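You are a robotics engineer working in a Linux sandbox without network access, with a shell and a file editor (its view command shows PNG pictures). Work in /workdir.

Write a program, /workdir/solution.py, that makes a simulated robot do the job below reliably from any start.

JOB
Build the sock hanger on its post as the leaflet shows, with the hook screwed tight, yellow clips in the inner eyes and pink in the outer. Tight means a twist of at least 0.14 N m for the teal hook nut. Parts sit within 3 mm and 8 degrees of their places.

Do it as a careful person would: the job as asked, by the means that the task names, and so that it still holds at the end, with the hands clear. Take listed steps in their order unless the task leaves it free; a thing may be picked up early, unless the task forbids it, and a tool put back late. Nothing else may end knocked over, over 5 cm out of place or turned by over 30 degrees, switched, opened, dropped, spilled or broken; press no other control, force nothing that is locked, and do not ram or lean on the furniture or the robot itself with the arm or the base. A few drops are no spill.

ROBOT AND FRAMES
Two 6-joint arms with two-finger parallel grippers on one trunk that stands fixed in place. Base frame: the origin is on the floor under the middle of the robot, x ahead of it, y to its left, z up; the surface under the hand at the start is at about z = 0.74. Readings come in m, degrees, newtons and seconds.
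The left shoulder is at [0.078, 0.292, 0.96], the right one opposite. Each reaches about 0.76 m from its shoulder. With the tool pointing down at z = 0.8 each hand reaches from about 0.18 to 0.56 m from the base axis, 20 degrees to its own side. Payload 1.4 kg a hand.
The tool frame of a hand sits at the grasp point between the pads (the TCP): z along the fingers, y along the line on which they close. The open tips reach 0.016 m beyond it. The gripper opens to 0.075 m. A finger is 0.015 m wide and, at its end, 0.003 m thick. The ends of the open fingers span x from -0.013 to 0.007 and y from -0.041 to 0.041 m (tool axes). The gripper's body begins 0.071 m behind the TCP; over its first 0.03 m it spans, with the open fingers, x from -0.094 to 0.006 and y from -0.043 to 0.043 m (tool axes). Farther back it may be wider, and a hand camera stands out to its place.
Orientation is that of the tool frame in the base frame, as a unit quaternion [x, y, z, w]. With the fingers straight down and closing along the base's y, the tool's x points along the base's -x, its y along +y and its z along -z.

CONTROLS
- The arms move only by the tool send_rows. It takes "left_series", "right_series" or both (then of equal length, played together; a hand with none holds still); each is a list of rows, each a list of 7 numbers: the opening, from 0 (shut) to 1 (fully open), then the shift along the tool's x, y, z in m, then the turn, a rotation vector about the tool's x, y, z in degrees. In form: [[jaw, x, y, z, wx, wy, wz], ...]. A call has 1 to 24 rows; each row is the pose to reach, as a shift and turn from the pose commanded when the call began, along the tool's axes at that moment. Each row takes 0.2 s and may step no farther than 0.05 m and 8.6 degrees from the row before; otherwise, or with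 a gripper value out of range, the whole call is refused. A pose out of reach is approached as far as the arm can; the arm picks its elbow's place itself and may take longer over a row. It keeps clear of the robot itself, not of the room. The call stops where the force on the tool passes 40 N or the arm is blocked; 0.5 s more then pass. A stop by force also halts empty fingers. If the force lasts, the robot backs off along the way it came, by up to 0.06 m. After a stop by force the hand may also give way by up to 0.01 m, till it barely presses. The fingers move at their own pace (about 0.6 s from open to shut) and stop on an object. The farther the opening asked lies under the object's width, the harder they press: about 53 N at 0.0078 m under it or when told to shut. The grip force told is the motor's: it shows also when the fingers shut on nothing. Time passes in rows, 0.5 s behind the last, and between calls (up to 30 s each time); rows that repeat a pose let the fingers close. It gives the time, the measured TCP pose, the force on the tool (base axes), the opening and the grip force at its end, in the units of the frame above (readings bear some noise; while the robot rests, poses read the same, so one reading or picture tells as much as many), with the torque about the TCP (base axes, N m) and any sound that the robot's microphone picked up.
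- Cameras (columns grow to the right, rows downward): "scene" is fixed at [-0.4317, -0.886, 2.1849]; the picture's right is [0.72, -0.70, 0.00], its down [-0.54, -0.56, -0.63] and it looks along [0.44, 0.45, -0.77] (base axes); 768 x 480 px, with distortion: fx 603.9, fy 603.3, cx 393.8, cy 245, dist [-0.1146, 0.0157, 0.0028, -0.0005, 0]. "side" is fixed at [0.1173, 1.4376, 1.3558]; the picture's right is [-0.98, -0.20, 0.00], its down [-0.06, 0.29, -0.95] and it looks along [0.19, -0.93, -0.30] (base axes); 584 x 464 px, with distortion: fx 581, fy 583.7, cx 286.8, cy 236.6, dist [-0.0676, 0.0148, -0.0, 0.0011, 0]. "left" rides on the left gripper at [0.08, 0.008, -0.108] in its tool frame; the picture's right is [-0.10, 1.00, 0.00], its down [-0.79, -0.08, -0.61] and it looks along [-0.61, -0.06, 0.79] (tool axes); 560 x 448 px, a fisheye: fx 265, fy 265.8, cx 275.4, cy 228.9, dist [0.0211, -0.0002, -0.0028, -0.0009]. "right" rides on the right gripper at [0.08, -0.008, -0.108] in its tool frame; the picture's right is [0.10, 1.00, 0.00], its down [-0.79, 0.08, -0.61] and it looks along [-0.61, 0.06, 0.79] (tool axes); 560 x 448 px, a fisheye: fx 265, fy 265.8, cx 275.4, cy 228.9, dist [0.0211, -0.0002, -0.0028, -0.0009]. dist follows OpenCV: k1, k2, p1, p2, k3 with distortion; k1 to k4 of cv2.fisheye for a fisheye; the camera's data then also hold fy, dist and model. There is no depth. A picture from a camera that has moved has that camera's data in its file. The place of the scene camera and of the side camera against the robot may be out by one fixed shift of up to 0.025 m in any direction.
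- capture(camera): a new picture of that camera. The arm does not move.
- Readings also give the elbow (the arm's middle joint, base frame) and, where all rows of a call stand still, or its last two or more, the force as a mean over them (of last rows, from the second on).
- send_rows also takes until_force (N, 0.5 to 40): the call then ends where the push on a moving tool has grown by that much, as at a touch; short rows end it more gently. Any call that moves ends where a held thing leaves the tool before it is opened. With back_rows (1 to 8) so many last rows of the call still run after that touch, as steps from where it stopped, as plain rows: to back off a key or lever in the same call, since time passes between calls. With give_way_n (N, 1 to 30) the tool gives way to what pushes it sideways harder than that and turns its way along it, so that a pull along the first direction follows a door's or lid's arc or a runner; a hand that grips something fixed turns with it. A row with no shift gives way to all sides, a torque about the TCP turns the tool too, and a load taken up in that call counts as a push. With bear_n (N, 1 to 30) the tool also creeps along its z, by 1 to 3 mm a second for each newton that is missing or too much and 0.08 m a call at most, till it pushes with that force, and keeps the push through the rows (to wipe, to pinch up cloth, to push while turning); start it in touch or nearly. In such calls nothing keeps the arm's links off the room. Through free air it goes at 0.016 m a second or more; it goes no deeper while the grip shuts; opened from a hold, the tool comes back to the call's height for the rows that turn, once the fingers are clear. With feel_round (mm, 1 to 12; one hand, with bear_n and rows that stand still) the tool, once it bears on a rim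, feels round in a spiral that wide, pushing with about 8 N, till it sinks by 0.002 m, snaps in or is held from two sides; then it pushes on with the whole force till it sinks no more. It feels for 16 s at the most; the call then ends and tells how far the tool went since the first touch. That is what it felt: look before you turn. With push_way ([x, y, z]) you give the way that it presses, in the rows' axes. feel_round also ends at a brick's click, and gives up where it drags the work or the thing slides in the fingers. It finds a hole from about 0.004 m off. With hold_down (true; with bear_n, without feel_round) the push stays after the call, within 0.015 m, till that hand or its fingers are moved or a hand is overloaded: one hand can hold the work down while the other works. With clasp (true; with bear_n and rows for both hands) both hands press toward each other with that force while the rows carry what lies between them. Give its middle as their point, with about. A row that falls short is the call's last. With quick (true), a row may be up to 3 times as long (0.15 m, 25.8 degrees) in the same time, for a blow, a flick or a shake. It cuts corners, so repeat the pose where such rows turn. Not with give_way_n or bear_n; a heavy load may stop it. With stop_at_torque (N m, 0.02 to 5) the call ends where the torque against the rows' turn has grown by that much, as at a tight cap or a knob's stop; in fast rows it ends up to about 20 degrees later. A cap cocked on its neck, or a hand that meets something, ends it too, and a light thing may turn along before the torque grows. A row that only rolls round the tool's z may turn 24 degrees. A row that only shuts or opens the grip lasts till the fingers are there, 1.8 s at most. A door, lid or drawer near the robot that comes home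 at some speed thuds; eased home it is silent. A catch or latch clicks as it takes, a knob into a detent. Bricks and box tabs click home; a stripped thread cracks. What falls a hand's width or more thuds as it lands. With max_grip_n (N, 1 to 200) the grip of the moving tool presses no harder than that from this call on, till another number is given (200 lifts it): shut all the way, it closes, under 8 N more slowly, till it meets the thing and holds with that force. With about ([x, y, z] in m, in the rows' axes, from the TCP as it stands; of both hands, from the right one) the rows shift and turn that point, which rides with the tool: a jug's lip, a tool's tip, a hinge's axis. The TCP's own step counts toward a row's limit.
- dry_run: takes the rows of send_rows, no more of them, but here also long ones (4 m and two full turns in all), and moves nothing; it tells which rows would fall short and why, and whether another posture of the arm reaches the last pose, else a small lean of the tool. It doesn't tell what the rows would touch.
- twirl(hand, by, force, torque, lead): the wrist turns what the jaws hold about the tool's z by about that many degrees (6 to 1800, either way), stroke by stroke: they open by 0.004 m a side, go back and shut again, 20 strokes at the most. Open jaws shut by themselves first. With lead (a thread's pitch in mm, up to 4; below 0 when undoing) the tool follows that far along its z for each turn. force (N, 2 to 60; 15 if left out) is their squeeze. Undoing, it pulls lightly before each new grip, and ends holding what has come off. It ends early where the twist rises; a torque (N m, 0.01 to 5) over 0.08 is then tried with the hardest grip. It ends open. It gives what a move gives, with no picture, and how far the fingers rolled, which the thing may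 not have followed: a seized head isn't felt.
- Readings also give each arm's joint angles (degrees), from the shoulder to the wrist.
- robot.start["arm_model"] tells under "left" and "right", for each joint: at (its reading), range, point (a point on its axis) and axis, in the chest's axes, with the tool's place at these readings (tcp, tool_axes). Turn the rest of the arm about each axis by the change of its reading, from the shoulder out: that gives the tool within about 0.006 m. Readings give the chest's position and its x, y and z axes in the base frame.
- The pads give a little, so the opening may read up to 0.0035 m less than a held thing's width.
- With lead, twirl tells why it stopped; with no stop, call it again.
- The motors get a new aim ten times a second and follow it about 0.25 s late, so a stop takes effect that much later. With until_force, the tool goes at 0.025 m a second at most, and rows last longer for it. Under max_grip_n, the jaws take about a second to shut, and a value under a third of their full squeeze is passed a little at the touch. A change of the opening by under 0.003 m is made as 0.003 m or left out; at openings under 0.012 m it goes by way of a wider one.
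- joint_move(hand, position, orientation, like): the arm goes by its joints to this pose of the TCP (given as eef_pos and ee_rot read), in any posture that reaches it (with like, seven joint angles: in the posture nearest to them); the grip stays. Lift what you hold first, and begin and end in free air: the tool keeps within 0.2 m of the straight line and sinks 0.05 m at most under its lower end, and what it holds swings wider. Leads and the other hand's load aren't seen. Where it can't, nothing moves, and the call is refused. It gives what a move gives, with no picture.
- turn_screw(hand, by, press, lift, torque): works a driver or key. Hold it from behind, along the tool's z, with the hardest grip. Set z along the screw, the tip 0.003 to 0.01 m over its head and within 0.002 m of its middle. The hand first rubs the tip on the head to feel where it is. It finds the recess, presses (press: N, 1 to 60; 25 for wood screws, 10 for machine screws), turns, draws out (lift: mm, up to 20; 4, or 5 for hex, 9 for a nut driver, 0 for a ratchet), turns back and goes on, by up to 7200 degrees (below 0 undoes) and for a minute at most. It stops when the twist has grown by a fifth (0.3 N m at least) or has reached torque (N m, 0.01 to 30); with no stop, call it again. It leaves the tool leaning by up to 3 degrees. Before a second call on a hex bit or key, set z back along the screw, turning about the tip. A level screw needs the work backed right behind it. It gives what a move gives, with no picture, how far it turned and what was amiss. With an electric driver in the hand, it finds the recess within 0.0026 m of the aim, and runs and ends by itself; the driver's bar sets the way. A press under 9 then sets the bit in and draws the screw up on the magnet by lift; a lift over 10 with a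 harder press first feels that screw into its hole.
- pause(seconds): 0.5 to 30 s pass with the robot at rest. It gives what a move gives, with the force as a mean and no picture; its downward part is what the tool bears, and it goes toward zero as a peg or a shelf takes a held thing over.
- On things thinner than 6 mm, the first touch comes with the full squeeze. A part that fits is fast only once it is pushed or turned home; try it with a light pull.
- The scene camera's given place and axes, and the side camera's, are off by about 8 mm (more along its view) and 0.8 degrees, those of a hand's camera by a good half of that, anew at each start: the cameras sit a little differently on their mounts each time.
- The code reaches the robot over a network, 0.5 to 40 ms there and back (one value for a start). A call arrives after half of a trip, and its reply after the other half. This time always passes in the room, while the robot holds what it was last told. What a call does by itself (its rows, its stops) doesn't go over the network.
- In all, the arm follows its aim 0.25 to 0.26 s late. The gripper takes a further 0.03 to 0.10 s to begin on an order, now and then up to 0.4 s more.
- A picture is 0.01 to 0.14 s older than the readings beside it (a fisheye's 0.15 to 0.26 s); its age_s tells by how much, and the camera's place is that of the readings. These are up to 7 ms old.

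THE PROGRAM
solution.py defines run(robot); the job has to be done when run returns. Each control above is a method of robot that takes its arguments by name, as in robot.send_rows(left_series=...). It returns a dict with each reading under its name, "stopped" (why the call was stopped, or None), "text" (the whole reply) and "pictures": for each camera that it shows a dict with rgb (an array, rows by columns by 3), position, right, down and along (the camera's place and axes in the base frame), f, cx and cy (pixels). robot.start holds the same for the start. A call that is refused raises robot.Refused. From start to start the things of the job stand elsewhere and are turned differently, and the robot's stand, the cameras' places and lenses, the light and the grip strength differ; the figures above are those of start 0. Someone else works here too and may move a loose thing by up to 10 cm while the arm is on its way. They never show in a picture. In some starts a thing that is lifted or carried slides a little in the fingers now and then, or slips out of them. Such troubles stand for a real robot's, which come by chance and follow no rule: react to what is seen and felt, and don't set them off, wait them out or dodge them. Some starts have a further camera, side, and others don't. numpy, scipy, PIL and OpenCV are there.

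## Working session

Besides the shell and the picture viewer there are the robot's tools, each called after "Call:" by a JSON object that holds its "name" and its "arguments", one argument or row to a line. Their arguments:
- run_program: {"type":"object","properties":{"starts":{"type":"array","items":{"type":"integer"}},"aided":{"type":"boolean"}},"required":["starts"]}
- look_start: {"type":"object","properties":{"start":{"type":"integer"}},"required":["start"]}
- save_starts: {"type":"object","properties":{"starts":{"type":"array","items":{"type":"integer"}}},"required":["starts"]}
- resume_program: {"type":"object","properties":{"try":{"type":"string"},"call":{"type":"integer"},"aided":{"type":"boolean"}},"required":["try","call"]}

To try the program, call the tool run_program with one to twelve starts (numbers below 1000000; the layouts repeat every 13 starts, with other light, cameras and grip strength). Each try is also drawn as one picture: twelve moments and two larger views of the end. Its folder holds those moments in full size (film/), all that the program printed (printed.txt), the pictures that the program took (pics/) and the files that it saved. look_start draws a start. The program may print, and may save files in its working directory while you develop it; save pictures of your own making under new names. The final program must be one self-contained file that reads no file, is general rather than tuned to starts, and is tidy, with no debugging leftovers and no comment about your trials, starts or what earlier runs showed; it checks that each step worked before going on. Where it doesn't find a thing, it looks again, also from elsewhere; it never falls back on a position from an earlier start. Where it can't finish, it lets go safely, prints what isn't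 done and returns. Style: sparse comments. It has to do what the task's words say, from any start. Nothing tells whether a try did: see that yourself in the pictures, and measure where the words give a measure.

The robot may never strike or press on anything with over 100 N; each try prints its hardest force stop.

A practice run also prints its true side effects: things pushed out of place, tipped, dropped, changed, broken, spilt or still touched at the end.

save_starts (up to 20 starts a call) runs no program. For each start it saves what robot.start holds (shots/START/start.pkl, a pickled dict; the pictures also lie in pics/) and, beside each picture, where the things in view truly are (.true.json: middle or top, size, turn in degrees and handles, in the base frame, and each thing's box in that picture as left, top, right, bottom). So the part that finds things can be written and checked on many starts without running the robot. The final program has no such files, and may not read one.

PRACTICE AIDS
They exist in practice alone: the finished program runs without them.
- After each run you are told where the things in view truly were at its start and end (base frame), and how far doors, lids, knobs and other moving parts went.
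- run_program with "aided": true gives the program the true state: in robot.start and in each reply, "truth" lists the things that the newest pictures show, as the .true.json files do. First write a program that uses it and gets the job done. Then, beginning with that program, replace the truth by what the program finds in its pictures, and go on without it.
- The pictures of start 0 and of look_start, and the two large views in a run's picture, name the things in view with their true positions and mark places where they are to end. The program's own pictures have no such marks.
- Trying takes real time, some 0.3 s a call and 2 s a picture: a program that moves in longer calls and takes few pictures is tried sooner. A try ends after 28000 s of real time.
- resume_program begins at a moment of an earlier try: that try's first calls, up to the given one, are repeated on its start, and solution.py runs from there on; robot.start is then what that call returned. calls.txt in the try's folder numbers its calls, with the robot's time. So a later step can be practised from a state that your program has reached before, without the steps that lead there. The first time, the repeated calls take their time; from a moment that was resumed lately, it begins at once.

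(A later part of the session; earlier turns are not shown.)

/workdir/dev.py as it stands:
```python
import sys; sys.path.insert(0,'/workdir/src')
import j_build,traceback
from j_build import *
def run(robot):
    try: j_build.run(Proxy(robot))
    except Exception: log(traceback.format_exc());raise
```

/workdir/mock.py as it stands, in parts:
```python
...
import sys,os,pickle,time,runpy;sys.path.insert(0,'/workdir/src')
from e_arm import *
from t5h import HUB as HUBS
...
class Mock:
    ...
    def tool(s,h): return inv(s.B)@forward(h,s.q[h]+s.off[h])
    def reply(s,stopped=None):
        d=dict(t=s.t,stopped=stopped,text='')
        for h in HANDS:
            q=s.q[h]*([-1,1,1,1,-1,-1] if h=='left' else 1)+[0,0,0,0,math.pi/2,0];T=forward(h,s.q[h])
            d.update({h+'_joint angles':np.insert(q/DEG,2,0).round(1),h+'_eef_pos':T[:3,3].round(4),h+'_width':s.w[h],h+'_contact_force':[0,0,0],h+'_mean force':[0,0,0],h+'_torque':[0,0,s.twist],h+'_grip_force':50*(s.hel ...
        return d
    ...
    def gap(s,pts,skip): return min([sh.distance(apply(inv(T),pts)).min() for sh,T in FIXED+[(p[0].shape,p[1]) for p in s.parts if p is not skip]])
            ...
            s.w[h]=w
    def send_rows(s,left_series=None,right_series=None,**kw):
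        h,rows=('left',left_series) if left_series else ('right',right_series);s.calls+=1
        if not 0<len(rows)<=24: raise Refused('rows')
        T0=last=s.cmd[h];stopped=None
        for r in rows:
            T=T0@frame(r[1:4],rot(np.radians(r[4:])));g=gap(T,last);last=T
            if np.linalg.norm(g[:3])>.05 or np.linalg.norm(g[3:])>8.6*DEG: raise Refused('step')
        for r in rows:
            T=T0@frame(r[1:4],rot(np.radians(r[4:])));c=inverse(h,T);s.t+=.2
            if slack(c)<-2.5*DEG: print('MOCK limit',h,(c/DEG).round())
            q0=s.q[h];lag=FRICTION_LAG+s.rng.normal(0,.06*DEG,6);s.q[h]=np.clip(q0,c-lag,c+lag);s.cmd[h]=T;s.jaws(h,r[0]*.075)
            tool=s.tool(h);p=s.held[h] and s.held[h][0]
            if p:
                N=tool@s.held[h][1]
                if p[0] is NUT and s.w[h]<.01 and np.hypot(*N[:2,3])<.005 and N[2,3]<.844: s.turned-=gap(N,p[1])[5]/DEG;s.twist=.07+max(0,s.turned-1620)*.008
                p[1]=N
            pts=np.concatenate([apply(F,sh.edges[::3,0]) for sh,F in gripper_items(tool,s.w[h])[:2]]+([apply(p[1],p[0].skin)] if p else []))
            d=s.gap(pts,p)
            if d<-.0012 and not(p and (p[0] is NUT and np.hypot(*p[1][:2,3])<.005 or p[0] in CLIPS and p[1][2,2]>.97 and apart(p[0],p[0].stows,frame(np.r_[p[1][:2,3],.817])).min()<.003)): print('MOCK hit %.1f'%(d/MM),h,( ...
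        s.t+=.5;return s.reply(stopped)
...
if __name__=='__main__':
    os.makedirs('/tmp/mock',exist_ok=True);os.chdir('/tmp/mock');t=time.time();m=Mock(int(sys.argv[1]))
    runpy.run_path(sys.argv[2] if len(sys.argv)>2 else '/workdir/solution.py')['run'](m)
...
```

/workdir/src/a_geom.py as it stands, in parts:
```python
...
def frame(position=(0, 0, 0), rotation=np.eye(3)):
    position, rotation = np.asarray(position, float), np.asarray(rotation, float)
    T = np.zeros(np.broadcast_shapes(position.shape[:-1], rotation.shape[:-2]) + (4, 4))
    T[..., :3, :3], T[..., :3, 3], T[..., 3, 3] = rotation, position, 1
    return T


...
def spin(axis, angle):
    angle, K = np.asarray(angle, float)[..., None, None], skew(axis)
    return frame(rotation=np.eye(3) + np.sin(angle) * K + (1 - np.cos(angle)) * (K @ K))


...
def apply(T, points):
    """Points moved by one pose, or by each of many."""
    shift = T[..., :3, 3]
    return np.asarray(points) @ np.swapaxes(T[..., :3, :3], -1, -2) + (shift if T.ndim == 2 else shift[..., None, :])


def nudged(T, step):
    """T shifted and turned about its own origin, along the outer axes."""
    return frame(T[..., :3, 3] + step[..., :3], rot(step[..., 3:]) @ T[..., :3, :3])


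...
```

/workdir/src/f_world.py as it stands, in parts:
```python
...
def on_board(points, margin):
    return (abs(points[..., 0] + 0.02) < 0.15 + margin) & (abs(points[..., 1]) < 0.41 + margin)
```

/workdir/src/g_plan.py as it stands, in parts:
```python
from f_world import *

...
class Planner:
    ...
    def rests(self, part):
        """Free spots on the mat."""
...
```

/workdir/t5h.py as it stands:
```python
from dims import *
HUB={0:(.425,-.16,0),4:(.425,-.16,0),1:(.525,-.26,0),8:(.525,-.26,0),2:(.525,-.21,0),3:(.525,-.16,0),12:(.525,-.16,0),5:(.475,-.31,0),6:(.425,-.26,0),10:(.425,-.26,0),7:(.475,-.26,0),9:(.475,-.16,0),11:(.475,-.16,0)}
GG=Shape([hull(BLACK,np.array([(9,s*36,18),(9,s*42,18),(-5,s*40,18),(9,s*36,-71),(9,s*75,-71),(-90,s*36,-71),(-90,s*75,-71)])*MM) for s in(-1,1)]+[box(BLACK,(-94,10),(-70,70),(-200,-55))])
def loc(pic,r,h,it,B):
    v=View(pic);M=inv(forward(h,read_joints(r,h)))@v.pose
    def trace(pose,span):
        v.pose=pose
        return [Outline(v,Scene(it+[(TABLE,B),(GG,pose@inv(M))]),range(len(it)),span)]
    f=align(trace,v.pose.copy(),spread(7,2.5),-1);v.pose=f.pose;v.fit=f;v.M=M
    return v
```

```bash
cd /workdir; python3 - <<'E'
m=open('mock.py').read()
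m=m.replace('from e_arm import *','from f_world import *').replace("os.makedirs('/tmp/mock',exist_ok=True);os.chdir('/tmp/mock')","D='/tmp/mock'+sys.argv[1];os.system('rm -rf '+D);os.makedirs(D);os.chdir(D)")
m=m.replace("""        for r in rows:
            T=T0@frame(r[1:4],rot(np.radians(r[4:])));c=inverse""","""        if TROUBLE and s.held[h] is not None and s.tool(h)[2,3]>.85 and len(rows)>8 and not(s.held[h][0][0] is NUT and s.w[h]<.01):
            u=s.rng.random()
            if u<.06: print('MOCK slide');s.held[h]=(s.held[h][0],nudged(s.held[h][1],np.r_[s.rng.normal(0,.002),0,.003,0,s.rng.normal(0,.15),0]))
            elif u<.1:
                p=s.held[h][0];s.held[h]=None;s.w[h]=0;s.scatter(p);print('MOCK drop',p[0].name,(p[1][:3,3]/MM).round());return s.reply('left the tool')
        if TROUBLE and s.held[h] is None and s.t>110 and s.rng.random()<.02:
            c=[p for p in s.parts if np.hypot(*p[1][:2,3])>.15 and .05<np.linalg.norm((p[1]-s.tool(h))[:3,3])<.2]
            if c: s.scatter(c[0]);print('MOCK moved',c[0][0].name,(c[0][1][:3,3]/MM).round())
        for r in rows:
            T=T0@frame(r[1:4],rot(np.radians(r[4:])));c=inverse""")
m=m.replace("    def send_rows(s,","""    def scatter(s,p):
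        for _ in range(500):
            T=frame(np.r_[p[1][:2,3]+s.rng.uniform(-.08,.08,2),.749])@spin(EZ,s.rng.uniform(0,7))@p[0].rests[1 if p[0] is NUT else 0];sk=apply(T,p[0].skin)
            if on_board(sk,0).all() and s.gap(sk+.002*EZ,p)>.001: p[1]=T;return
    def send_rows(s,""").replace("STEP=1\n","STEP=1;TROUBLE=int(os.environ.get('TROUBLE',0))\n")
open('mock.py','w').write(m)
E
cat > ml.sh <<'E'
#!/bin/bash
grep -v -E " (look|confirm|CHECK|line|twist|seat|grip${2:+|$2})" /tmp/mock$1/log.txt | sed -E 's/^ *[0-9]+ //; s/ +/ /g; s/\. / /g; s/ x\[[^]]*\]//g; s/-0 /0 /g' | cut -c1-150
E
chmod +x ml.sh; (python3 mock.py 3 /workdir/dev.py > /tmp/a.txt 2>&1 & TROUBLE=1 python3 mock.py 7 /workdir/dev.py > /tmp/b.txt 2>&1 ; wait) & sleep 560; tail -n 12 /tmp/a.txt /tmp/b.txt | cut -c1-200; ./ml.sh 3 FOUND
```

```text
==> /tmp/a.txt <==

==> /tmp/b.txt <==
c8 t7 board [np.float64(0.4), np.float64(0.28), np.float64(0.8)] 539
c16 t16 board [np.float64(0.88)] 631
c35 t55 STEP yellow clip [ -62.4 -183.1 759.2] z[0.53 0.84 0.13] right at [ -57 -174 769.] tilt 13 head 58 c9.1 [ -95 -205 817.] z[0 0 1.]
c46 t71 MISHAP no clear way for the hand
c62 t98 STEP yellow clip [ -61.4 -183.5 760.8] z[0.53 0.84 0.13] right at [ -56 -174 771.] tilt 12 head 58 c12.2 [ -95 -205 817.] z[0 0 1.]
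c74 t110 MISHAP no clear way for the hand
c91 t139 STEP yellow clip [ -61.7 -183.7 761 ] z[0.53 0.84 0.13] right at [ -56 -174 771.] tilt 13 head 58 c15.2 [ -95 -205 817.] z[0 0 1.]
c103 t151 MISHAP no clear way for the hand
c118 t176 STEP yellow clip [ -61.3 -183.6 761 ] z[0.53 0.84 0.13] right at [ -58 -174 772.] tilt 15 head 56 c17.0 [-125 -128.8 759.2] z[0 0.99 0.1 ]
c129 t190 MISHAP no clear way for the hand
c145 t221 STEP yellow clip [ -61.2 -183.6 760.7] z[0.52 0.84 0.13] right at [ -55 -174 771.] tilt 12 head 58 c18.2 [ -95 -205 817.] z[0 0 1.]
c157 t234 MISHAP no clear way for the hand
c165 t248 STEP yellow clip [ -60.7 -183.5 810.6] z[0.53 0.84 0.14] right at [ -57 -173 821.] tilt 19 head 56 c9.8 [ -95 -205 817.] z[0 0 1.]
c188 t273 STEP pink clip [ 32.8 -203.8 759.9] z[-0.21 -0.97 0.12] right at [ 42 -160 766.] tilt 4 head 83 c3.5 None
c210 t303 STEP pink clip [-146.9 63.3 758.9] z[-0.29 -0.96 0.03] right at [-148 59 769.] tilt 2 head 73 c16.0 [-125 -63.8 759.2] z[0 0.99 0.1 ]
c219 t310 MISHAP the pink clip did not go in
c232 t329 STEP pink clip [-137.6 -22.5 759.1] z[-0.54 -0.83 0.14] right at [-140 -27 770.] tilt 2 head 57 c15.7 [-125 -63.8 759.2] z[0 0.99 0.1 ]
c249 t349 STEP pink clip [-125.4 -63.7 757.7] z[0.01 0.99 0.13] right at [-125 -53 768.] tilt 13 head 89 c9.2 [ 15 -205 817.] z[0 0 1.]
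c273 t379 STEP pink clip [ -64.9 -342.8 758.1] z[0.24 0.96 0.13] right at [ -61 -332 770.] tilt 21 head -96 c7.4 None
c295 t410 STEP pink clip [ 20.3 113.1 761.3] z[-0.57 -0.81 0.14] right at [ 14 105 772.] tilt 32 head 55 c16.4 [-130.6 -65.3 759.2] z[-0.5 0.86 0.1 ]
c314 t432 STEP pink clip [-130.3 -65 757.8] z[-0.49 0.87 0.09] right at [-136 -55 768.] tilt 15 head 119 c9.3 [ -95 -367 817.] z[0 0 1.]
c337 t462 STEP hanger arm [-134.7 256.2 759.6] z[ 0 0 1.] right at [-108 256 771.] tilt 20 head 0 c6.0 [ 14.2 14.2 817 ] z[0 0 1.]
c360 t486 STEP hanger arm [-134.8 199.4 759.7] z[ 0 -0.02 1 ] right at [-108 199 771.] tilt 20 head 0 c6.0 [ 14.2 -14.2 817 ] z[0 0 1.]
c380 t505 STEP hanger arm [-134.7 369.9 759.4] z[0 0 1.] left at [-55 370 771.] tilt 10 head 0 c13.4 [-135 199 759.] z[0 0 1.]
c397 t526 STEP hanger arm [-135.3 199.7 756.8] z[ 0 0 1.] right at [-107 200 769.] tilt 10 head 0 c7.2 [-14.2 14.2 817 ] z[0 0 1.]
c420 t558 STEP hanger arm [-134.6 313.1 759.6] z[0.01 0.01 1 ] left at [-108 313 777.] tilt 20 head 0 c17.5 [-155.2 107.1 749 ] z[0 0 1.]
c440 t585 STEP hanger arm [-154.9 107.3 747.4] z[0.01 0 1 ] right at [-142 85 765.] tilt 1 head 122 c2.7 None
c463 t624 STEP hanger arm [-134.5 -109.4 749.6] z[-0.01 0.01 1 ] right at [-136 -84 767.] tilt 1 head -87 c7.7 [-14.2 -14.2 817 ] z[0 0 1.]
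c489 t654 STEP clamp disc [ 64.9 235.1 756.7] z[ 0 0 1.] right at [ 60 232 772.] tilt 40 head 31 c8.6 [ 0 0 827.] z[0 0 1.]
c515 t685 STEP hook nut [136.2 351.1 765.5] z[-0.81 -0.56 -0.17] left at [126 344 770.] tilt 40 head 35 c15.9 [-113.8 -28.2 765.5] z[-0.49 0.85 -0.21]
c535 t713 STEP hook nut [-113.6 -28.1 763.9] z[-0.49 0.85 -0.21] right at [-122 -14 769.] tilt 32 head 120 c7.9 [ 0 0 841.4] z[0 0 1.]
c571 t769 screw right 13.392497753751096 20.0
```

```bash
cd /workdir && ls && wc -l src/*.py && cat dev.py && cat ml.sh lg.sh && tail -5 /tmp/a.txt /tmp/b.txt; pgrep -af mock.py
```

```text
ba.py
build.py
cal.pkl
dev.py
dims.json
dims.py
finger.json
finger2.json
layouts
lg.sh
ml.sh
mock.py
mont.py
mounts.pkl
pics
poses4.pkl
runs
shots
solution.py
src
start0
t1.py
t10.py
t11.py
t12.py
t13.py
t14.py
t15.py
t16.py
t17.py
t18.py
t19.py
t2.py
t20.py
t21.py
t22.py
t23.py
t24.py
t25.py
t26.py
t27.py
t28.py
t29.py
t3.py
t30.py
t31.py
t32.py
t4.py
t5.py
t5h.py
t6.py
t7.py
t8.py
t9.py
u.py
v
vw.py
   169 src/a_geom.py
   162 src/b_solids.py
   131 src/c_models.py
   258 src/d_view.py
    50 src/dbg.py
   180 src/e_arm.py
   240 src/f_world.py
   421 src/g_plan.py
   145 src/h_job.py
   139 src/i_skills.py
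   233 src/j_build.py
  2128 total
import sys; sys.path.insert(0,'/workdir/src')
import j_build,traceback
from j_build import *
def run(robot):
    try: j_build.run(Proxy(robot))
    except Exception: log(traceback.format_exc());raise
#!/bin/bash
grep -v -E " (look|confirm|CHECK|line|twist|seat|grip${2:+|$2})" /tmp/mock$1/log.txt | sed -E 's/^ *[0-9]+ //; s/ +/ /g; s/\. / /g; s/ x\[[^]]*\]//g; s/-0 /0 /g' | cut -c1-150
#!/bin/bash
# lg.sh RUN [exclude-regex]: compact log
grep -v -E " (${2:-look|found|confirm|CHECK})" runs/$1*/log.txt -h | cut -c1-170 | sed 's/^ *[0-9]* //'
```

```bash
cd /workdir && cat src/a_geom.py src/b_solids.py src/c_models.py
```

```text
import contextlib
import itertools
import math
from collections import namedtuple

import cv2
import numpy as np
from scipy.linalg import block_diag
from scipy.ndimage import minimum_filter1d
from scipy.spatial import ConvexHull
from scipy.spatial.transform import Rotation

MM = 0.001
DEG = math.pi / 180
EX, EY, EZ = np.eye(3)
HANDS = ("left", "right")


# ---------------------------------------------------------------- frames

def unit(v):
    return v / np.maximum(np.linalg.norm(v, axis=-1, keepdims=True), 1e-12)


def rot(vector):
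    return Rotation.from_rotvec(vector).as_matrix()


def rotvec(matrix):
    return Rotation.from_matrix(matrix).as_rotvec()


def frame(position=(0, 0, 0), rotation=np.eye(3)):
    position, rotation = np.asarray(position, float), np.asarray(rotation, float)
    T = np.zeros(np.broadcast_shapes(position.shape[:-1], rotation.shape[:-2]) + (4, 4))
    T[..., :3, :3], T[..., :3, 3], T[..., 3, 3] = rotation, position, 1
    return T


def skew(v):
    return np.array([[0, -v[2], v[1]], [v[2], 0, -v[0]], [-v[1], v[0], 0]])


def spin(axis, angle):
    angle, K = np.asarray(angle, float)[..., None, None], skew(axis)
    return frame(rotation=np.eye(3) + np.sin(angle) * K + (1 - np.cos(angle)) * (K @ K))


def inv(T):
    back = np.swapaxes(T[..., :3, :3], -1, -2)
    return frame(-(back @ T[..., :3, 3:])[..., 0], back)


def apply(T, points):
    """Points moved by one pose, or by each of many."""
    shift = T[..., :3, 3]
    return np.asarray(points) @ np.swapaxes(T[..., :3, :3], -1, -2) + (shift if T.ndim == 2 else shift[..., None, :])


def nudged(T, step):
    """T shifted and turned about its own origin, along the outer axes."""
    return frame(T[..., :3, 3] + step[..., :3], rot(step[..., 3:]) @ T[..., :3, :3])


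def gap(T, start):
    """The step for which nudged(start, step) is T."""
    return np.r_[T[:3, 3] - start[:3, 3], rotvec(T[:3, :3] @ start[:3, :3].T)]


def shifted(T, shift):
    return frame(T[..., :3, 3] + shift, T[..., :3, :3])


def lever(offset):
    """Turns a step about one point into the same step about a point that far from it."""
    return np.block([[np.eye(3), -skew(offset)], [np.zeros((3, 3)), np.eye(3)]])


def spread(shift, turn):
    """Covariance of a pose from its deviations in mm and degrees."""
    return np.diag(np.r_[np.ones(3) * shift * MM, np.ones(3) * turn * DEG] ** 2)


def along(axis, side=None):
    z = unit(np.asarray(axis, float))
    if side is None:
        side = EX if abs(z[0]) < 0.9 else EY
    x = unit(side - z * (side @ z))
    return np.column_stack([x, np.cross(z, x), z])


def tool_pose(position, heading=0.0, pitch=0.0, roll=0.0):
    """Fingers down, camera behind; pitch swings the fingers toward the heading."""
    turn = spin(EZ, heading) @ spin(EY, math.pi - np.asarray(pitch)) @ spin(EX, roll)
    return frame(position, turn[..., :3, :3])


def wrap(angle):
    return (angle + math.pi) % (2 * math.pi) - math.pi


# ---------------------------------------------------------------- kinematics

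SHOULDER = {"left": np.array([0.06, 0.3, 0.96]), "right": np.array([0.06, -0.3, 0.96])}
AXES = np.array([EZ, EY, EY, EY, EX, EZ])
LINKS = np.array([[0.02, 0, 0], [0, 0, 0.264], [-0.06, 0, 0.245], [0, 0, 0.074], [0, 0, 0],
                  [0.044, 0, 0.1663]])
LIMITS = np.radians([[-110, 110], [-60, 115], [19, 170], [-87, 87], [-85, 85], [-117, 117]])


def chain(hand, q):
    """Frames at the six joints and at the TCP."""
    q = np.asarray(q)
    frames = [frame(SHOULDER[hand] + np.zeros(q.shape[:-1] + (3,)))]
    for i in range(6):
        frames.append(frames[-1] @ spin(AXES[i], q[..., i]) @ frame(LINKS[i]))
    return frames


def forward(hand, q):
    return chain(hand, q)[-1]


def jacobian(hand, q):
    frames = chain(hand, q)
    axes = np.array([F[:3, :3] @ axis for F, axis in zip(frames, AXES)])
    levers = frames[-1][:3, 3] - np.array([F[:3, 3] for F in frames[:6]])
    return np.hstack([np.cross(axes, levers), axes]).T


def inverse(hand, T):
    """Joint angles for TCP poses; out of reach, the elbow comes out straight."""
    R = T[..., :3, :3]
    wrist = T[..., :3, 3] - R @ LINKS[5] - SHOULDER[hand]
    swing = np.arctan2(wrist[..., 1], wrist[..., 0])
    R = spin(EZ, -swing)[..., :3, :3] @ R
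    pitch = np.arctan2(R[..., 0, 2], R[..., 2, 2]) % (2 * math.pi)
    out = np.hypot(wrist[..., 0], wrist[..., 1]) - LINKS[0, 0] - LINKS[3, 2] * np.sin(pitch)
    up = wrist[..., 2] - LINKS[3, 2] * np.cos(pitch)
    upper, fore = np.linalg.norm(LINKS[1:3], axis=1)
    bend = np.arccos(np.clip((out ** 2 + up ** 2 - upper ** 2 - fore ** 2) / (2 * upper * fore), -1, 1))
    lift = np.arctan2(out, up) - np.arctan2(fore * np.sin(bend), upper + fore * np.cos(bend))
    elbow = bend + math.atan2(-LINKS[2, 0], LINKS[2, 2])
    return np.stack([swing, lift, elbow, pitch - lift - elbow, -np.arcsin(np.clip(R[..., 1, 2], -1, 1)),
                     np.arctan2(R[..., 1, 0], R[..., 1, 1])], axis=-1)


def slack(q):
    """Angle left to the nearest joint limit."""
    return np.minimum(q - LIMITS[:, 0], LIMITS[:, 1] - q).min(axis=-1)


def weight_torques(hand, q):
    frames = chain(hand, q)
    origins = [F[:3, 3] for F in frames]
    masses = [(1, 1.3, (origins[1] + origins[2]) / 2), (2, 1.0, (origins[2] + origins[3]) / 2),
              (3, 0.45, origins[4]), (5, 0.9, apply(frames[6], [-0.044, 0, -0.1]))]
    moments = [sum(mass * (centre - origins[j]) for link, mass, centre in masses if link >= j) for j in range(6)]
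    return np.array([frames[j][:3, :3] @ AXES[j] @ skew(9.81 * EZ) @ moments[j] for j in range(6)])


def read_joints(reply, hand):
    """Joint angles, sharpened by the finer reading of the TCP."""
    q = np.radians(np.delete(reply[hand + "_joint angles"], 2)) - [0, 0, 0, 0, math.pi / 2, 0]
    if hand == "left":
        q *= [-1, 1, 1, 1, -1, -1]
    J = jacobian(hand, q)[:3]
    miss = reply[hand + "_eef_pos"] - forward(hand, q)[:3, 3]
    return q + J.T @ np.linalg.solve(J @ J.T + 0.1 ** 2 * np.eye(3), miss)
from a_geom import *


# ---------------------------------------------------------------- solids

ROOM, GREY, WOOD, WHITE, TEAL, YELLOW, PINK, BLACK, STEEL, RIM = range(10)
PLANES = 10


class Solid:
    """A convex hull or a tube, with samples of its edges: point, tangent and both faces' normals."""

    def __init__(self, colour, edges, centre, radius, planes=None, tube=None, place=np.eye(4)):
        self.colour, self.edges, self.centre, self.radius = colour, edges, centre, radius
        self.planes = np.zeros((PLANES, 4)) if planes is None else planes
        self.tube = np.zeros(3) if tube is None else tube
        self.place, self.back = place, inv(place)

    def distance(self, points):
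        if not self.tube[0]:
            return (points @ self.planes[:, :3].T + self.planes[:, 3]).max(1)
        local = apply(self.back, points)
        radius = np.hypot(local[:, 0], local[:, 1])
        out = np.maximum(radius - self.tube[0], self.tube[1] - radius if self.tube[1] else -1)
        up = abs(local[:, 2]) - self.tube[2]
        return np.where((out > 0) & (up > 0), np.hypot(out, up), np.maximum(out, up))


def fractions(count):
    return (np.arange(count) + 0.5) / count


def hull(colour, corners, step=4 * MM):
    corners = np.asarray(corners, float)
    shell = ConvexHull(corners)
    edges = []
    for i, j in zip(*np.nonzero(shell.neighbors > np.arange(len(shell.neighbors))[:, None])):
        first, second = shell.equations[i, :3], shell.equations[shell.neighbors[i, j], :3]
        if first @ second < 0.99999:
            a, b = corners[np.delete(shell.simplices[i], j)]
            for f in fractions(max(1, round(np.linalg.norm(b - a) / step))):
                edges.append([a + f * (b - a), unit(b - a), first, second])
    planes = np.unique(shell.equations.round(7) + 0.0, axis=0)
    planes = planes[np.minimum(np.arange(PLANES), len(planes) - 1)]
    centre = (corners.min(0) + corners.max(0)) / 2
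    return Solid(colour, np.array(edges), centre, np.linalg.norm(corners - centre, axis=1).max(), planes=planes)


def box(colour, xs, ys, zs, place=np.eye(4), step=4 * MM):
    return hull(colour, apply(place, np.array(list(itertools.product(xs, ys, zs))) * MM), step)


def tube(colour, start, end, radius, bore=0.0, rims=True):
    start, end, radius, bore = np.array(start) * MM, np.array(end) * MM, radius * MM, bore * MM
    half = np.linalg.norm(end - start) / 2
    place = frame((start + end) / 2, along(end - start))

    def spoke(angle):
        return np.array([math.cos(angle), math.sin(angle), 0])

    edges = []
    for r, out in ((radius, 1), (bore, -1)) if rims else ():
        for angle in 2 * math.pi * fractions(max(12, round(r * 2500))) if r else ():
            for z in (-1, 1):
                edges.append([r * spoke(angle) + z * half * EZ, spoke(angle + math.pi / 2), z * EZ, out * spoke(angle)])
    for angle in 2 * math.pi * fractions(36):
        for f in fractions(max(1, round(half / (1.5 * MM)))):
            edges.append([radius * spoke(angle) + (2 * f - 1) * half * EZ, EZ,
                          spoke(angle - 5 * DEG), spoke(angle + 5 * DEG)])
    edges = np.array(edges) @ place[:3, :3].T
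    edges[:, 0] += place[:3, 3]
    return Solid(colour, edges, place[:3, 3], math.hypot(radius, half), tube=np.array([radius, bore, half]), place=place)


def upright(colour, x, y, low, high, radius, bore=0.0):
    return tube(colour, (x, y, low), (x, y, high), radius, bore)


def within(points, low, high):
    found = np.nonzero((points[:, 1] > low[1]) & (points[:, 1] < high[1]))[0]
    rest = points[found]
    return found[(rest[:, 0] > low[0]) & (rest[:, 0] < high[0]) & (rest[:, 2] > low[2]) & (rest[:, 2] < high[2])]


def thinned(points, count):
    """So many of the points, spread as evenly as they can be."""
    chosen, room = [0], np.full(len(points), np.inf)
    while len(chosen) < count:
        room = np.minimum(room, np.linalg.norm(points - points[chosen[-1]], axis=1))
        chosen.append(room.argmax())
    return points[chosen]


class Shape:
    """Solids that make up one rigid thing."""

    def __init__(self, solids):
        self.solids = solids
        self.edges = np.concatenate([s.edges for s in solids])
        self.edge_colour = np.concatenate([np.full(len(s.edges), s.colour) for s in solids])
        for name in ("colour", "centre", "radius", "planes", "tube", "place"):
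            setattr(self, name, np.array([getattr(s, name) for s in solids]))
        self.bounds = np.array([[s.edges[:, 0].min(0), s.edges[:, 0].max(0)] for s in solids])
        self.low, self.high = self.bounds[:, 0].min(0), self.bounds[:, 1].max(0)

    def distance(self, points, far=15 * MM):
        """Signed distance of points from the shape, up to a limit."""
        result = np.full(len(points), far)
        near = within(points, self.low - far, self.high + far)
        for solid, (low, high) in zip(self.solids, self.bounds) if len(near) else ():
            close = near[within(points[near], low - far, high + far)]
            result[close] = np.minimum(result[close], solid.distance(points[close]))
        return result


class Scene:
    """Shapes at their poses, for casting rays."""

    def __init__(self, items):
        self.items = items
        self.owner = np.concatenate([np.full(len(shape.colour), i) for i, (shape, _) in enumerate(items)])
        self.centre = np.concatenate([apply(T, shape.centre) for shape, T in items])
        self.local = inv(np.concatenate([T @ shape.place for shape, T in items]))
        for name in ("colour", "radius", "planes", "tube"):
            setattr(self, name, np.concatenate([getattr(shape, name) for shape, _ in items]))

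    def cast(self, eye, rays):
        """For each ray: the distance, colour and item of the first hit."""
        offset = self.centre - eye
        reach = rays @ offset.T
        near = ((offset ** 2).sum(1) - reach ** 2 < self.radius ** 2) & (reach > -self.radius)
        ray, solid = np.nonzero(near)
        origin = (self.local[:, :3, :3] @ eye + self.local[:, :3, 3])[solid]
        way = np.einsum("nij,nj->ni", self.local[solid, :3, :3], rays[ray])
        is_tube = self.tube[solid, 0] > 0
        distance = np.empty(len(ray))
        distance[is_tube] = hit_tubes(origin[is_tube], way[is_tube], self.tube[solid[is_tube]])
        distance[~is_tube] = hit_hulls(origin[~is_tube], way[~is_tube], self.planes[solid[~is_tube]])
        depth, colour, owner = np.full(len(rays), np.inf), np.full(len(rays), ROOM), np.full(len(rays), -1)
        np.minimum.at(depth, ray, distance)
        first = np.isfinite(distance) & (distance == depth[ray])
        colour[ray[first]], owner[ray[first]] = self.colour[solid[first]], self.owner[solid[first]]
        return depth, colour, owner


def hit_hulls(origin, way, planes):
    height = np.einsum("nkj,nj->nk", planes[..., :3], origin) + planes[..., 3]
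    slope = np.einsum("nkj,nj->nk", planes[..., :3], way) + 1e-12
    t = -height / slope
    enter, leave = np.where(slope < 0, t, -np.inf).max(1), np.where(slope > 0, t, np.inf).min(1)
    return np.where((enter < leave) & (enter > 0), enter, np.inf)


def hit_tubes(origin, way, size):
    a = (way[:, :2] ** 2).sum(1) + 1e-12
    middle = -(origin[:, :2] * way[:, :2]).sum(1) / a
    miss = (origin[:, :2] ** 2).sum(1) - a * middle ** 2
    outer, inner = np.sqrt(np.maximum(size[:, :2].T ** 2 - miss, 0) / a)
    ends = (np.array([[-1], [1]]) * size[:, 2] - origin[:, 2]) / (way[:, 2] + 1e-12)
    enter, leave = np.maximum(middle - outer, ends.min(0)), np.minimum(middle + outer, ends.max(0))
    enter = np.where(abs(enter - middle) < inner, middle + inner, enter)
    return np.where((enter < leave) & (enter > 0), enter, np.inf)
from b_solids import *


# ---------------------------------------------------------------- the kit, in mm from the floor under the hub

TABLE_TOP, MAT_TOP, RAIL_TOP, DECK = 740, 749, 759, 817
SLOTS = np.radians([45, -45, 135, -135])
RACKS, RACK_HOLES = (-95, 15), (-205, -259, -313, -367)
PEG, INNER_EYE, OUTER_EYE = 20.1, 54.6, 114.6
ARM_THICK, DISC_THICK = 10, 8
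NUT_SEAT, THREAD, STUD_TOP = 835, 6.4, 847
RING, RING_HEIGHT = 19.9, 55.7


def board_shape():
    solids = [box(WOOD, (-170, 130), (-410, 410), (TABLE_TOP, MAT_TOP - 0.4), step=9 * MM),
              box(GREY, (-165, 125), (-405, 405), (MAT_TOP - 0.5, MAT_TOP), step=9 * MM),
              box(WOOD, (-20, 20), (-20, 20), (MAT_TOP, 811)),
              upright(WOOD, 65, 335, MAT_TOP, 760, 3.5), upright(WOOD, 65, 235, MAT_TOP, 765, 3.5),
              upright(WOOD, 65, 235, MAT_TOP, 757, 10)]
    solids += [box(WOOD, (99, 111), (-5, 5), (MAT_TOP, DECK), spin(EZ, angle)) for angle in SLOTS]
    solids += [box(WOOD, (x - 4, x + 4), (175, 395), (MAT_TOP, RAIL_TOP), step=6 * MM) for x in (-118, -28)]
    for x in RACKS:
        solids.append(box(WOOD, (x - 14, x + 14), (-397, -175), (DECK - 8, DECK), step=6 * MM))
        solids += [box(WOOD, (x - 14, x + 14), (y, y + 10), (MAT_TOP, DECK - 8)) for y in (-397, -185)]
    return Shape(solids)


def hub_shape():
    solids = [upright(WHITE, 0, 0, 811, DECK, 29), upright(STEEL, 0, 0, DECK, STUD_TOP, 4)]
    solids += [upright(WHITE, PEG * math.cos(angle), PEG * math.sin(angle), DECK, 824, 2.7) for angle in SLOTS]
    wall = [(7.6, 7.6)] + [(29 * math.cos(a), 29 * math.sin(a)) for a in np.linspace(15.2, 74.8, 7) * DEG]
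    wall = np.array([(x, y, z) for x, y in wall for z in (DECK, 826)]) * MM
    return Shape(solids + [hull(WHITE, apply(spin(EZ, angle), wall)) for angle in SLOTS])


def arm_shape():
    """The origin lies under the root hole, x runs to the eyes."""
    wide, high = (-7, 7), (0, ARM_THICK)
    return Shape([box(TEAL, (-7.5, -3.3), wide, high), upright(TEAL, 0, 0, *high, 5, 3.3),
                  box(TEAL, (-3.3, 3.3), (3.3, 7), high), box(TEAL, (-3.3, 3.3), (-7, -3.3), high),
                  box(TEAL, (3.3, INNER_EYE - 8.6), wide, high), upright(TEAL, INNER_EYE, 0, *high, 13, 8.6),
                  box(TEAL, (INNER_EYE + 8.6, OUTER_EYE - 8.6), wide, high), upright(TEAL, OUTER_EYE, 0, *high, 13, 8.6)])


def disc_shape():
    """Its rim may look lighter or darker than its face."""
    return Shape([upright(WHITE, 0, 0, DISC_THICK - 0.4, DISC_THICK, 28.5, 5), upright(RIM, 0, 0, 0, DISC_THICK - 0.4, 28.5, 5)])


def clip_shape(colour):
    """The origin lies under the head."""
    peg = [(x * wide, y * 4.3, z) for wide, z in ((6.2, -10), (4, -60)) for x in (-1, 1) for y in (-1, 1)]
    return Shape([upright(colour, 0, 0, 0, 12.2, 10.6), upright(colour, 0, 0, 12.2, 14, 9), upright(colour, 0, 0, -10, 0, 8.2),
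                  hull(colour, np.array(peg) * MM)])


def nut_shape():
    """The origin lies under the bore, the hook opens toward x."""
    bend = [(RING * math.cos(a), 0, RING_HEIGHT + RING * math.sin(a)) for a in np.linspace(218.5, -10, 13) * DEG]
    path = [(0, 0, 20), (0, 0, 29.8)] + bend
    return Shape([upright(TEAL, 0, 0, 0, 17.5, 13.8), upright(TEAL, 0, 0, 17.5, 20, 11.5)]
                 + [tube(TEAL, a, b, 3.5, rims=b is path[-1]) for a, b in zip(path, path[1:])])


# Cross-sections of a finger: z, x of its front edge, y of its pad at that edge and at the back, y of its outer face.
FINGER = np.array([(16, -3.9, 0.3, 0.25, 2.8), (8, -9.4, -0.1, 0.25, 4.25), (-2, -18.7, 0.2, 0.4, 5.95),
                   (-11, -26.3, 0.7, 0.9, 7.4), (-23, -40.4, 2.1, 1.6, 12.15), (-34, -67, 1.3, 2.3, 16.7),
                   (-44, -90, 0.3, 2.9, 20.8), (-56, -90, 3, 3.6, 25.35)])


def finger_shape(side):
    cuts = [[(front, side * pad, z), (front, side * (pad + 2), z), (7.15 - z / 110, side * heel, z),
             (7.15 - z / 110, side * outer, z)] for z, front, pad, heel, outer in FINGER]
    return Shape([hull(BLACK, np.array(a + b) * MM, 2 * MM) for a, b in zip(cuts, cuts[1:])])


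BOARD, HUB = board_shape(), hub_shape()
TABLE = Shape([box(WOOD, (-225, 420), (-515, 515), (700, TABLE_TOP), step=20 * MM)])
FIXED = [(BOARD, np.eye(4)), (HUB, np.eye(4)), (TABLE, np.eye(4))]
FINGERS = {side: finger_shape(side) for side in (1, -1)}
PALM = Shape([box(BLACK, (-94, 11), (-70, 70), (-200, -53), step=20 * MM)])


def gripper_items(tool, width):
    return [(shape, tool @ frame(side * width / 2 * EY)) for side, shape in FINGERS.items()] + [(PALM, tool)]


def placed(x, y, z, turn=0.0):
    return frame(np.array([x, y, z]) * MM) @ spin(EZ, turn)


def resting(height, tilt=0, roll=0):
    return placed(0, 0, height) @ spin(EX, tilt * DEG) @ spin(EZ, roll * DEG)


def turns(count):
    return spin(EZ, np.arange(count) * 2 * math.pi / count)


class Kind:
    """A sort of loose part: its shape, the ways it can lie, where it can be stowed, and the turns that don't change it."""

    def __init__(self, name, count, shape, rests, stows, symmetries):
        self.name, self.count, self.shape, self.colour = name, count, shape, shape.colour[0]
        self.rests, self.stows, self.symmetries = np.array(rests), np.array(stows), np.array(symmetries)
        self.round = len(symmetries) > 2
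        cloud = np.random.default_rng(0).uniform(shape.low, shape.high, (20000, 3))
        depth = -shape.distance(cloud)
        self.core, self.centre = thinned(cloud[depth > 1.2 * MM], 60), cloud[depth > 0].mean(0)
        edges = shape.edges[:, 0]
        self.skin = thinned(edges[shape.distance(edges) > -0.3 * MM], 220)


ARM = Kind("hanger arm", 4, arm_shape(), [resting(0)],
           [placed(x, y, RAIL_TOP, turn) for x, turn in ((-135, 0), (-11, math.pi)) for y in np.arange(199, 380, 28.5)],
           [np.eye(4), resting(ARM_THICK, 180)])
DISC = Kind("clamp disc", 1, disc_shape(), [resting(0)], [placed(65, 235, 757)], turns(24))
NUT = Kind("hook nut", 1, nut_shape(), [resting(0), resting(16.5, 102), resting(16.5, -102)],
           [placed(65, 335, MAT_TOP)], [np.eye(4)])
CLIPS = [Kind(f"{name} clip", 4, clip_shape(colour), [resting(10.2, 84), resting(10.2, 84, 90)],
              [placed(x, y, DECK, math.pi / 2) for x in RACKS for y in RACK_HOLES], turns(24))
         for name, colour in (("yellow", YELLOW), ("pink", PINK))]
KINDS = [ARM, DISC, NUT] + CLIPS

ARM_PLACES = spin(EZ, SLOTS) @ placed(PEG, 0, DECK)
EYES = {CLIPS[0]: placed(INNER_EYE, 0, ARM_THICK), CLIPS[1]: placed(OUTER_EYE, 0, ARM_THICK)}
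PLACES = {ARM: ARM_PLACES, DISC: placed(0, 0, DECK + ARM_THICK)[None], NUT: placed(0, 0, NUT_SEAT + THREAD)[None],
          **{kind: ARM_PLACES @ eye for kind, eye in EYES.items()}}
ENTRIES = {ARM: (9,), DISC: (20,), NUT: (STUD_TOP - NUT_SEAT - THREAD,), CLIPS[0]: (60, 10), CLIPS[1]: (60, 10)}
LOOKALIKES = {ARM: placed(INNER_EYE + OUTER_EYE, 0, 0, math.pi), NUT: spin(EZ, math.pi)}
```

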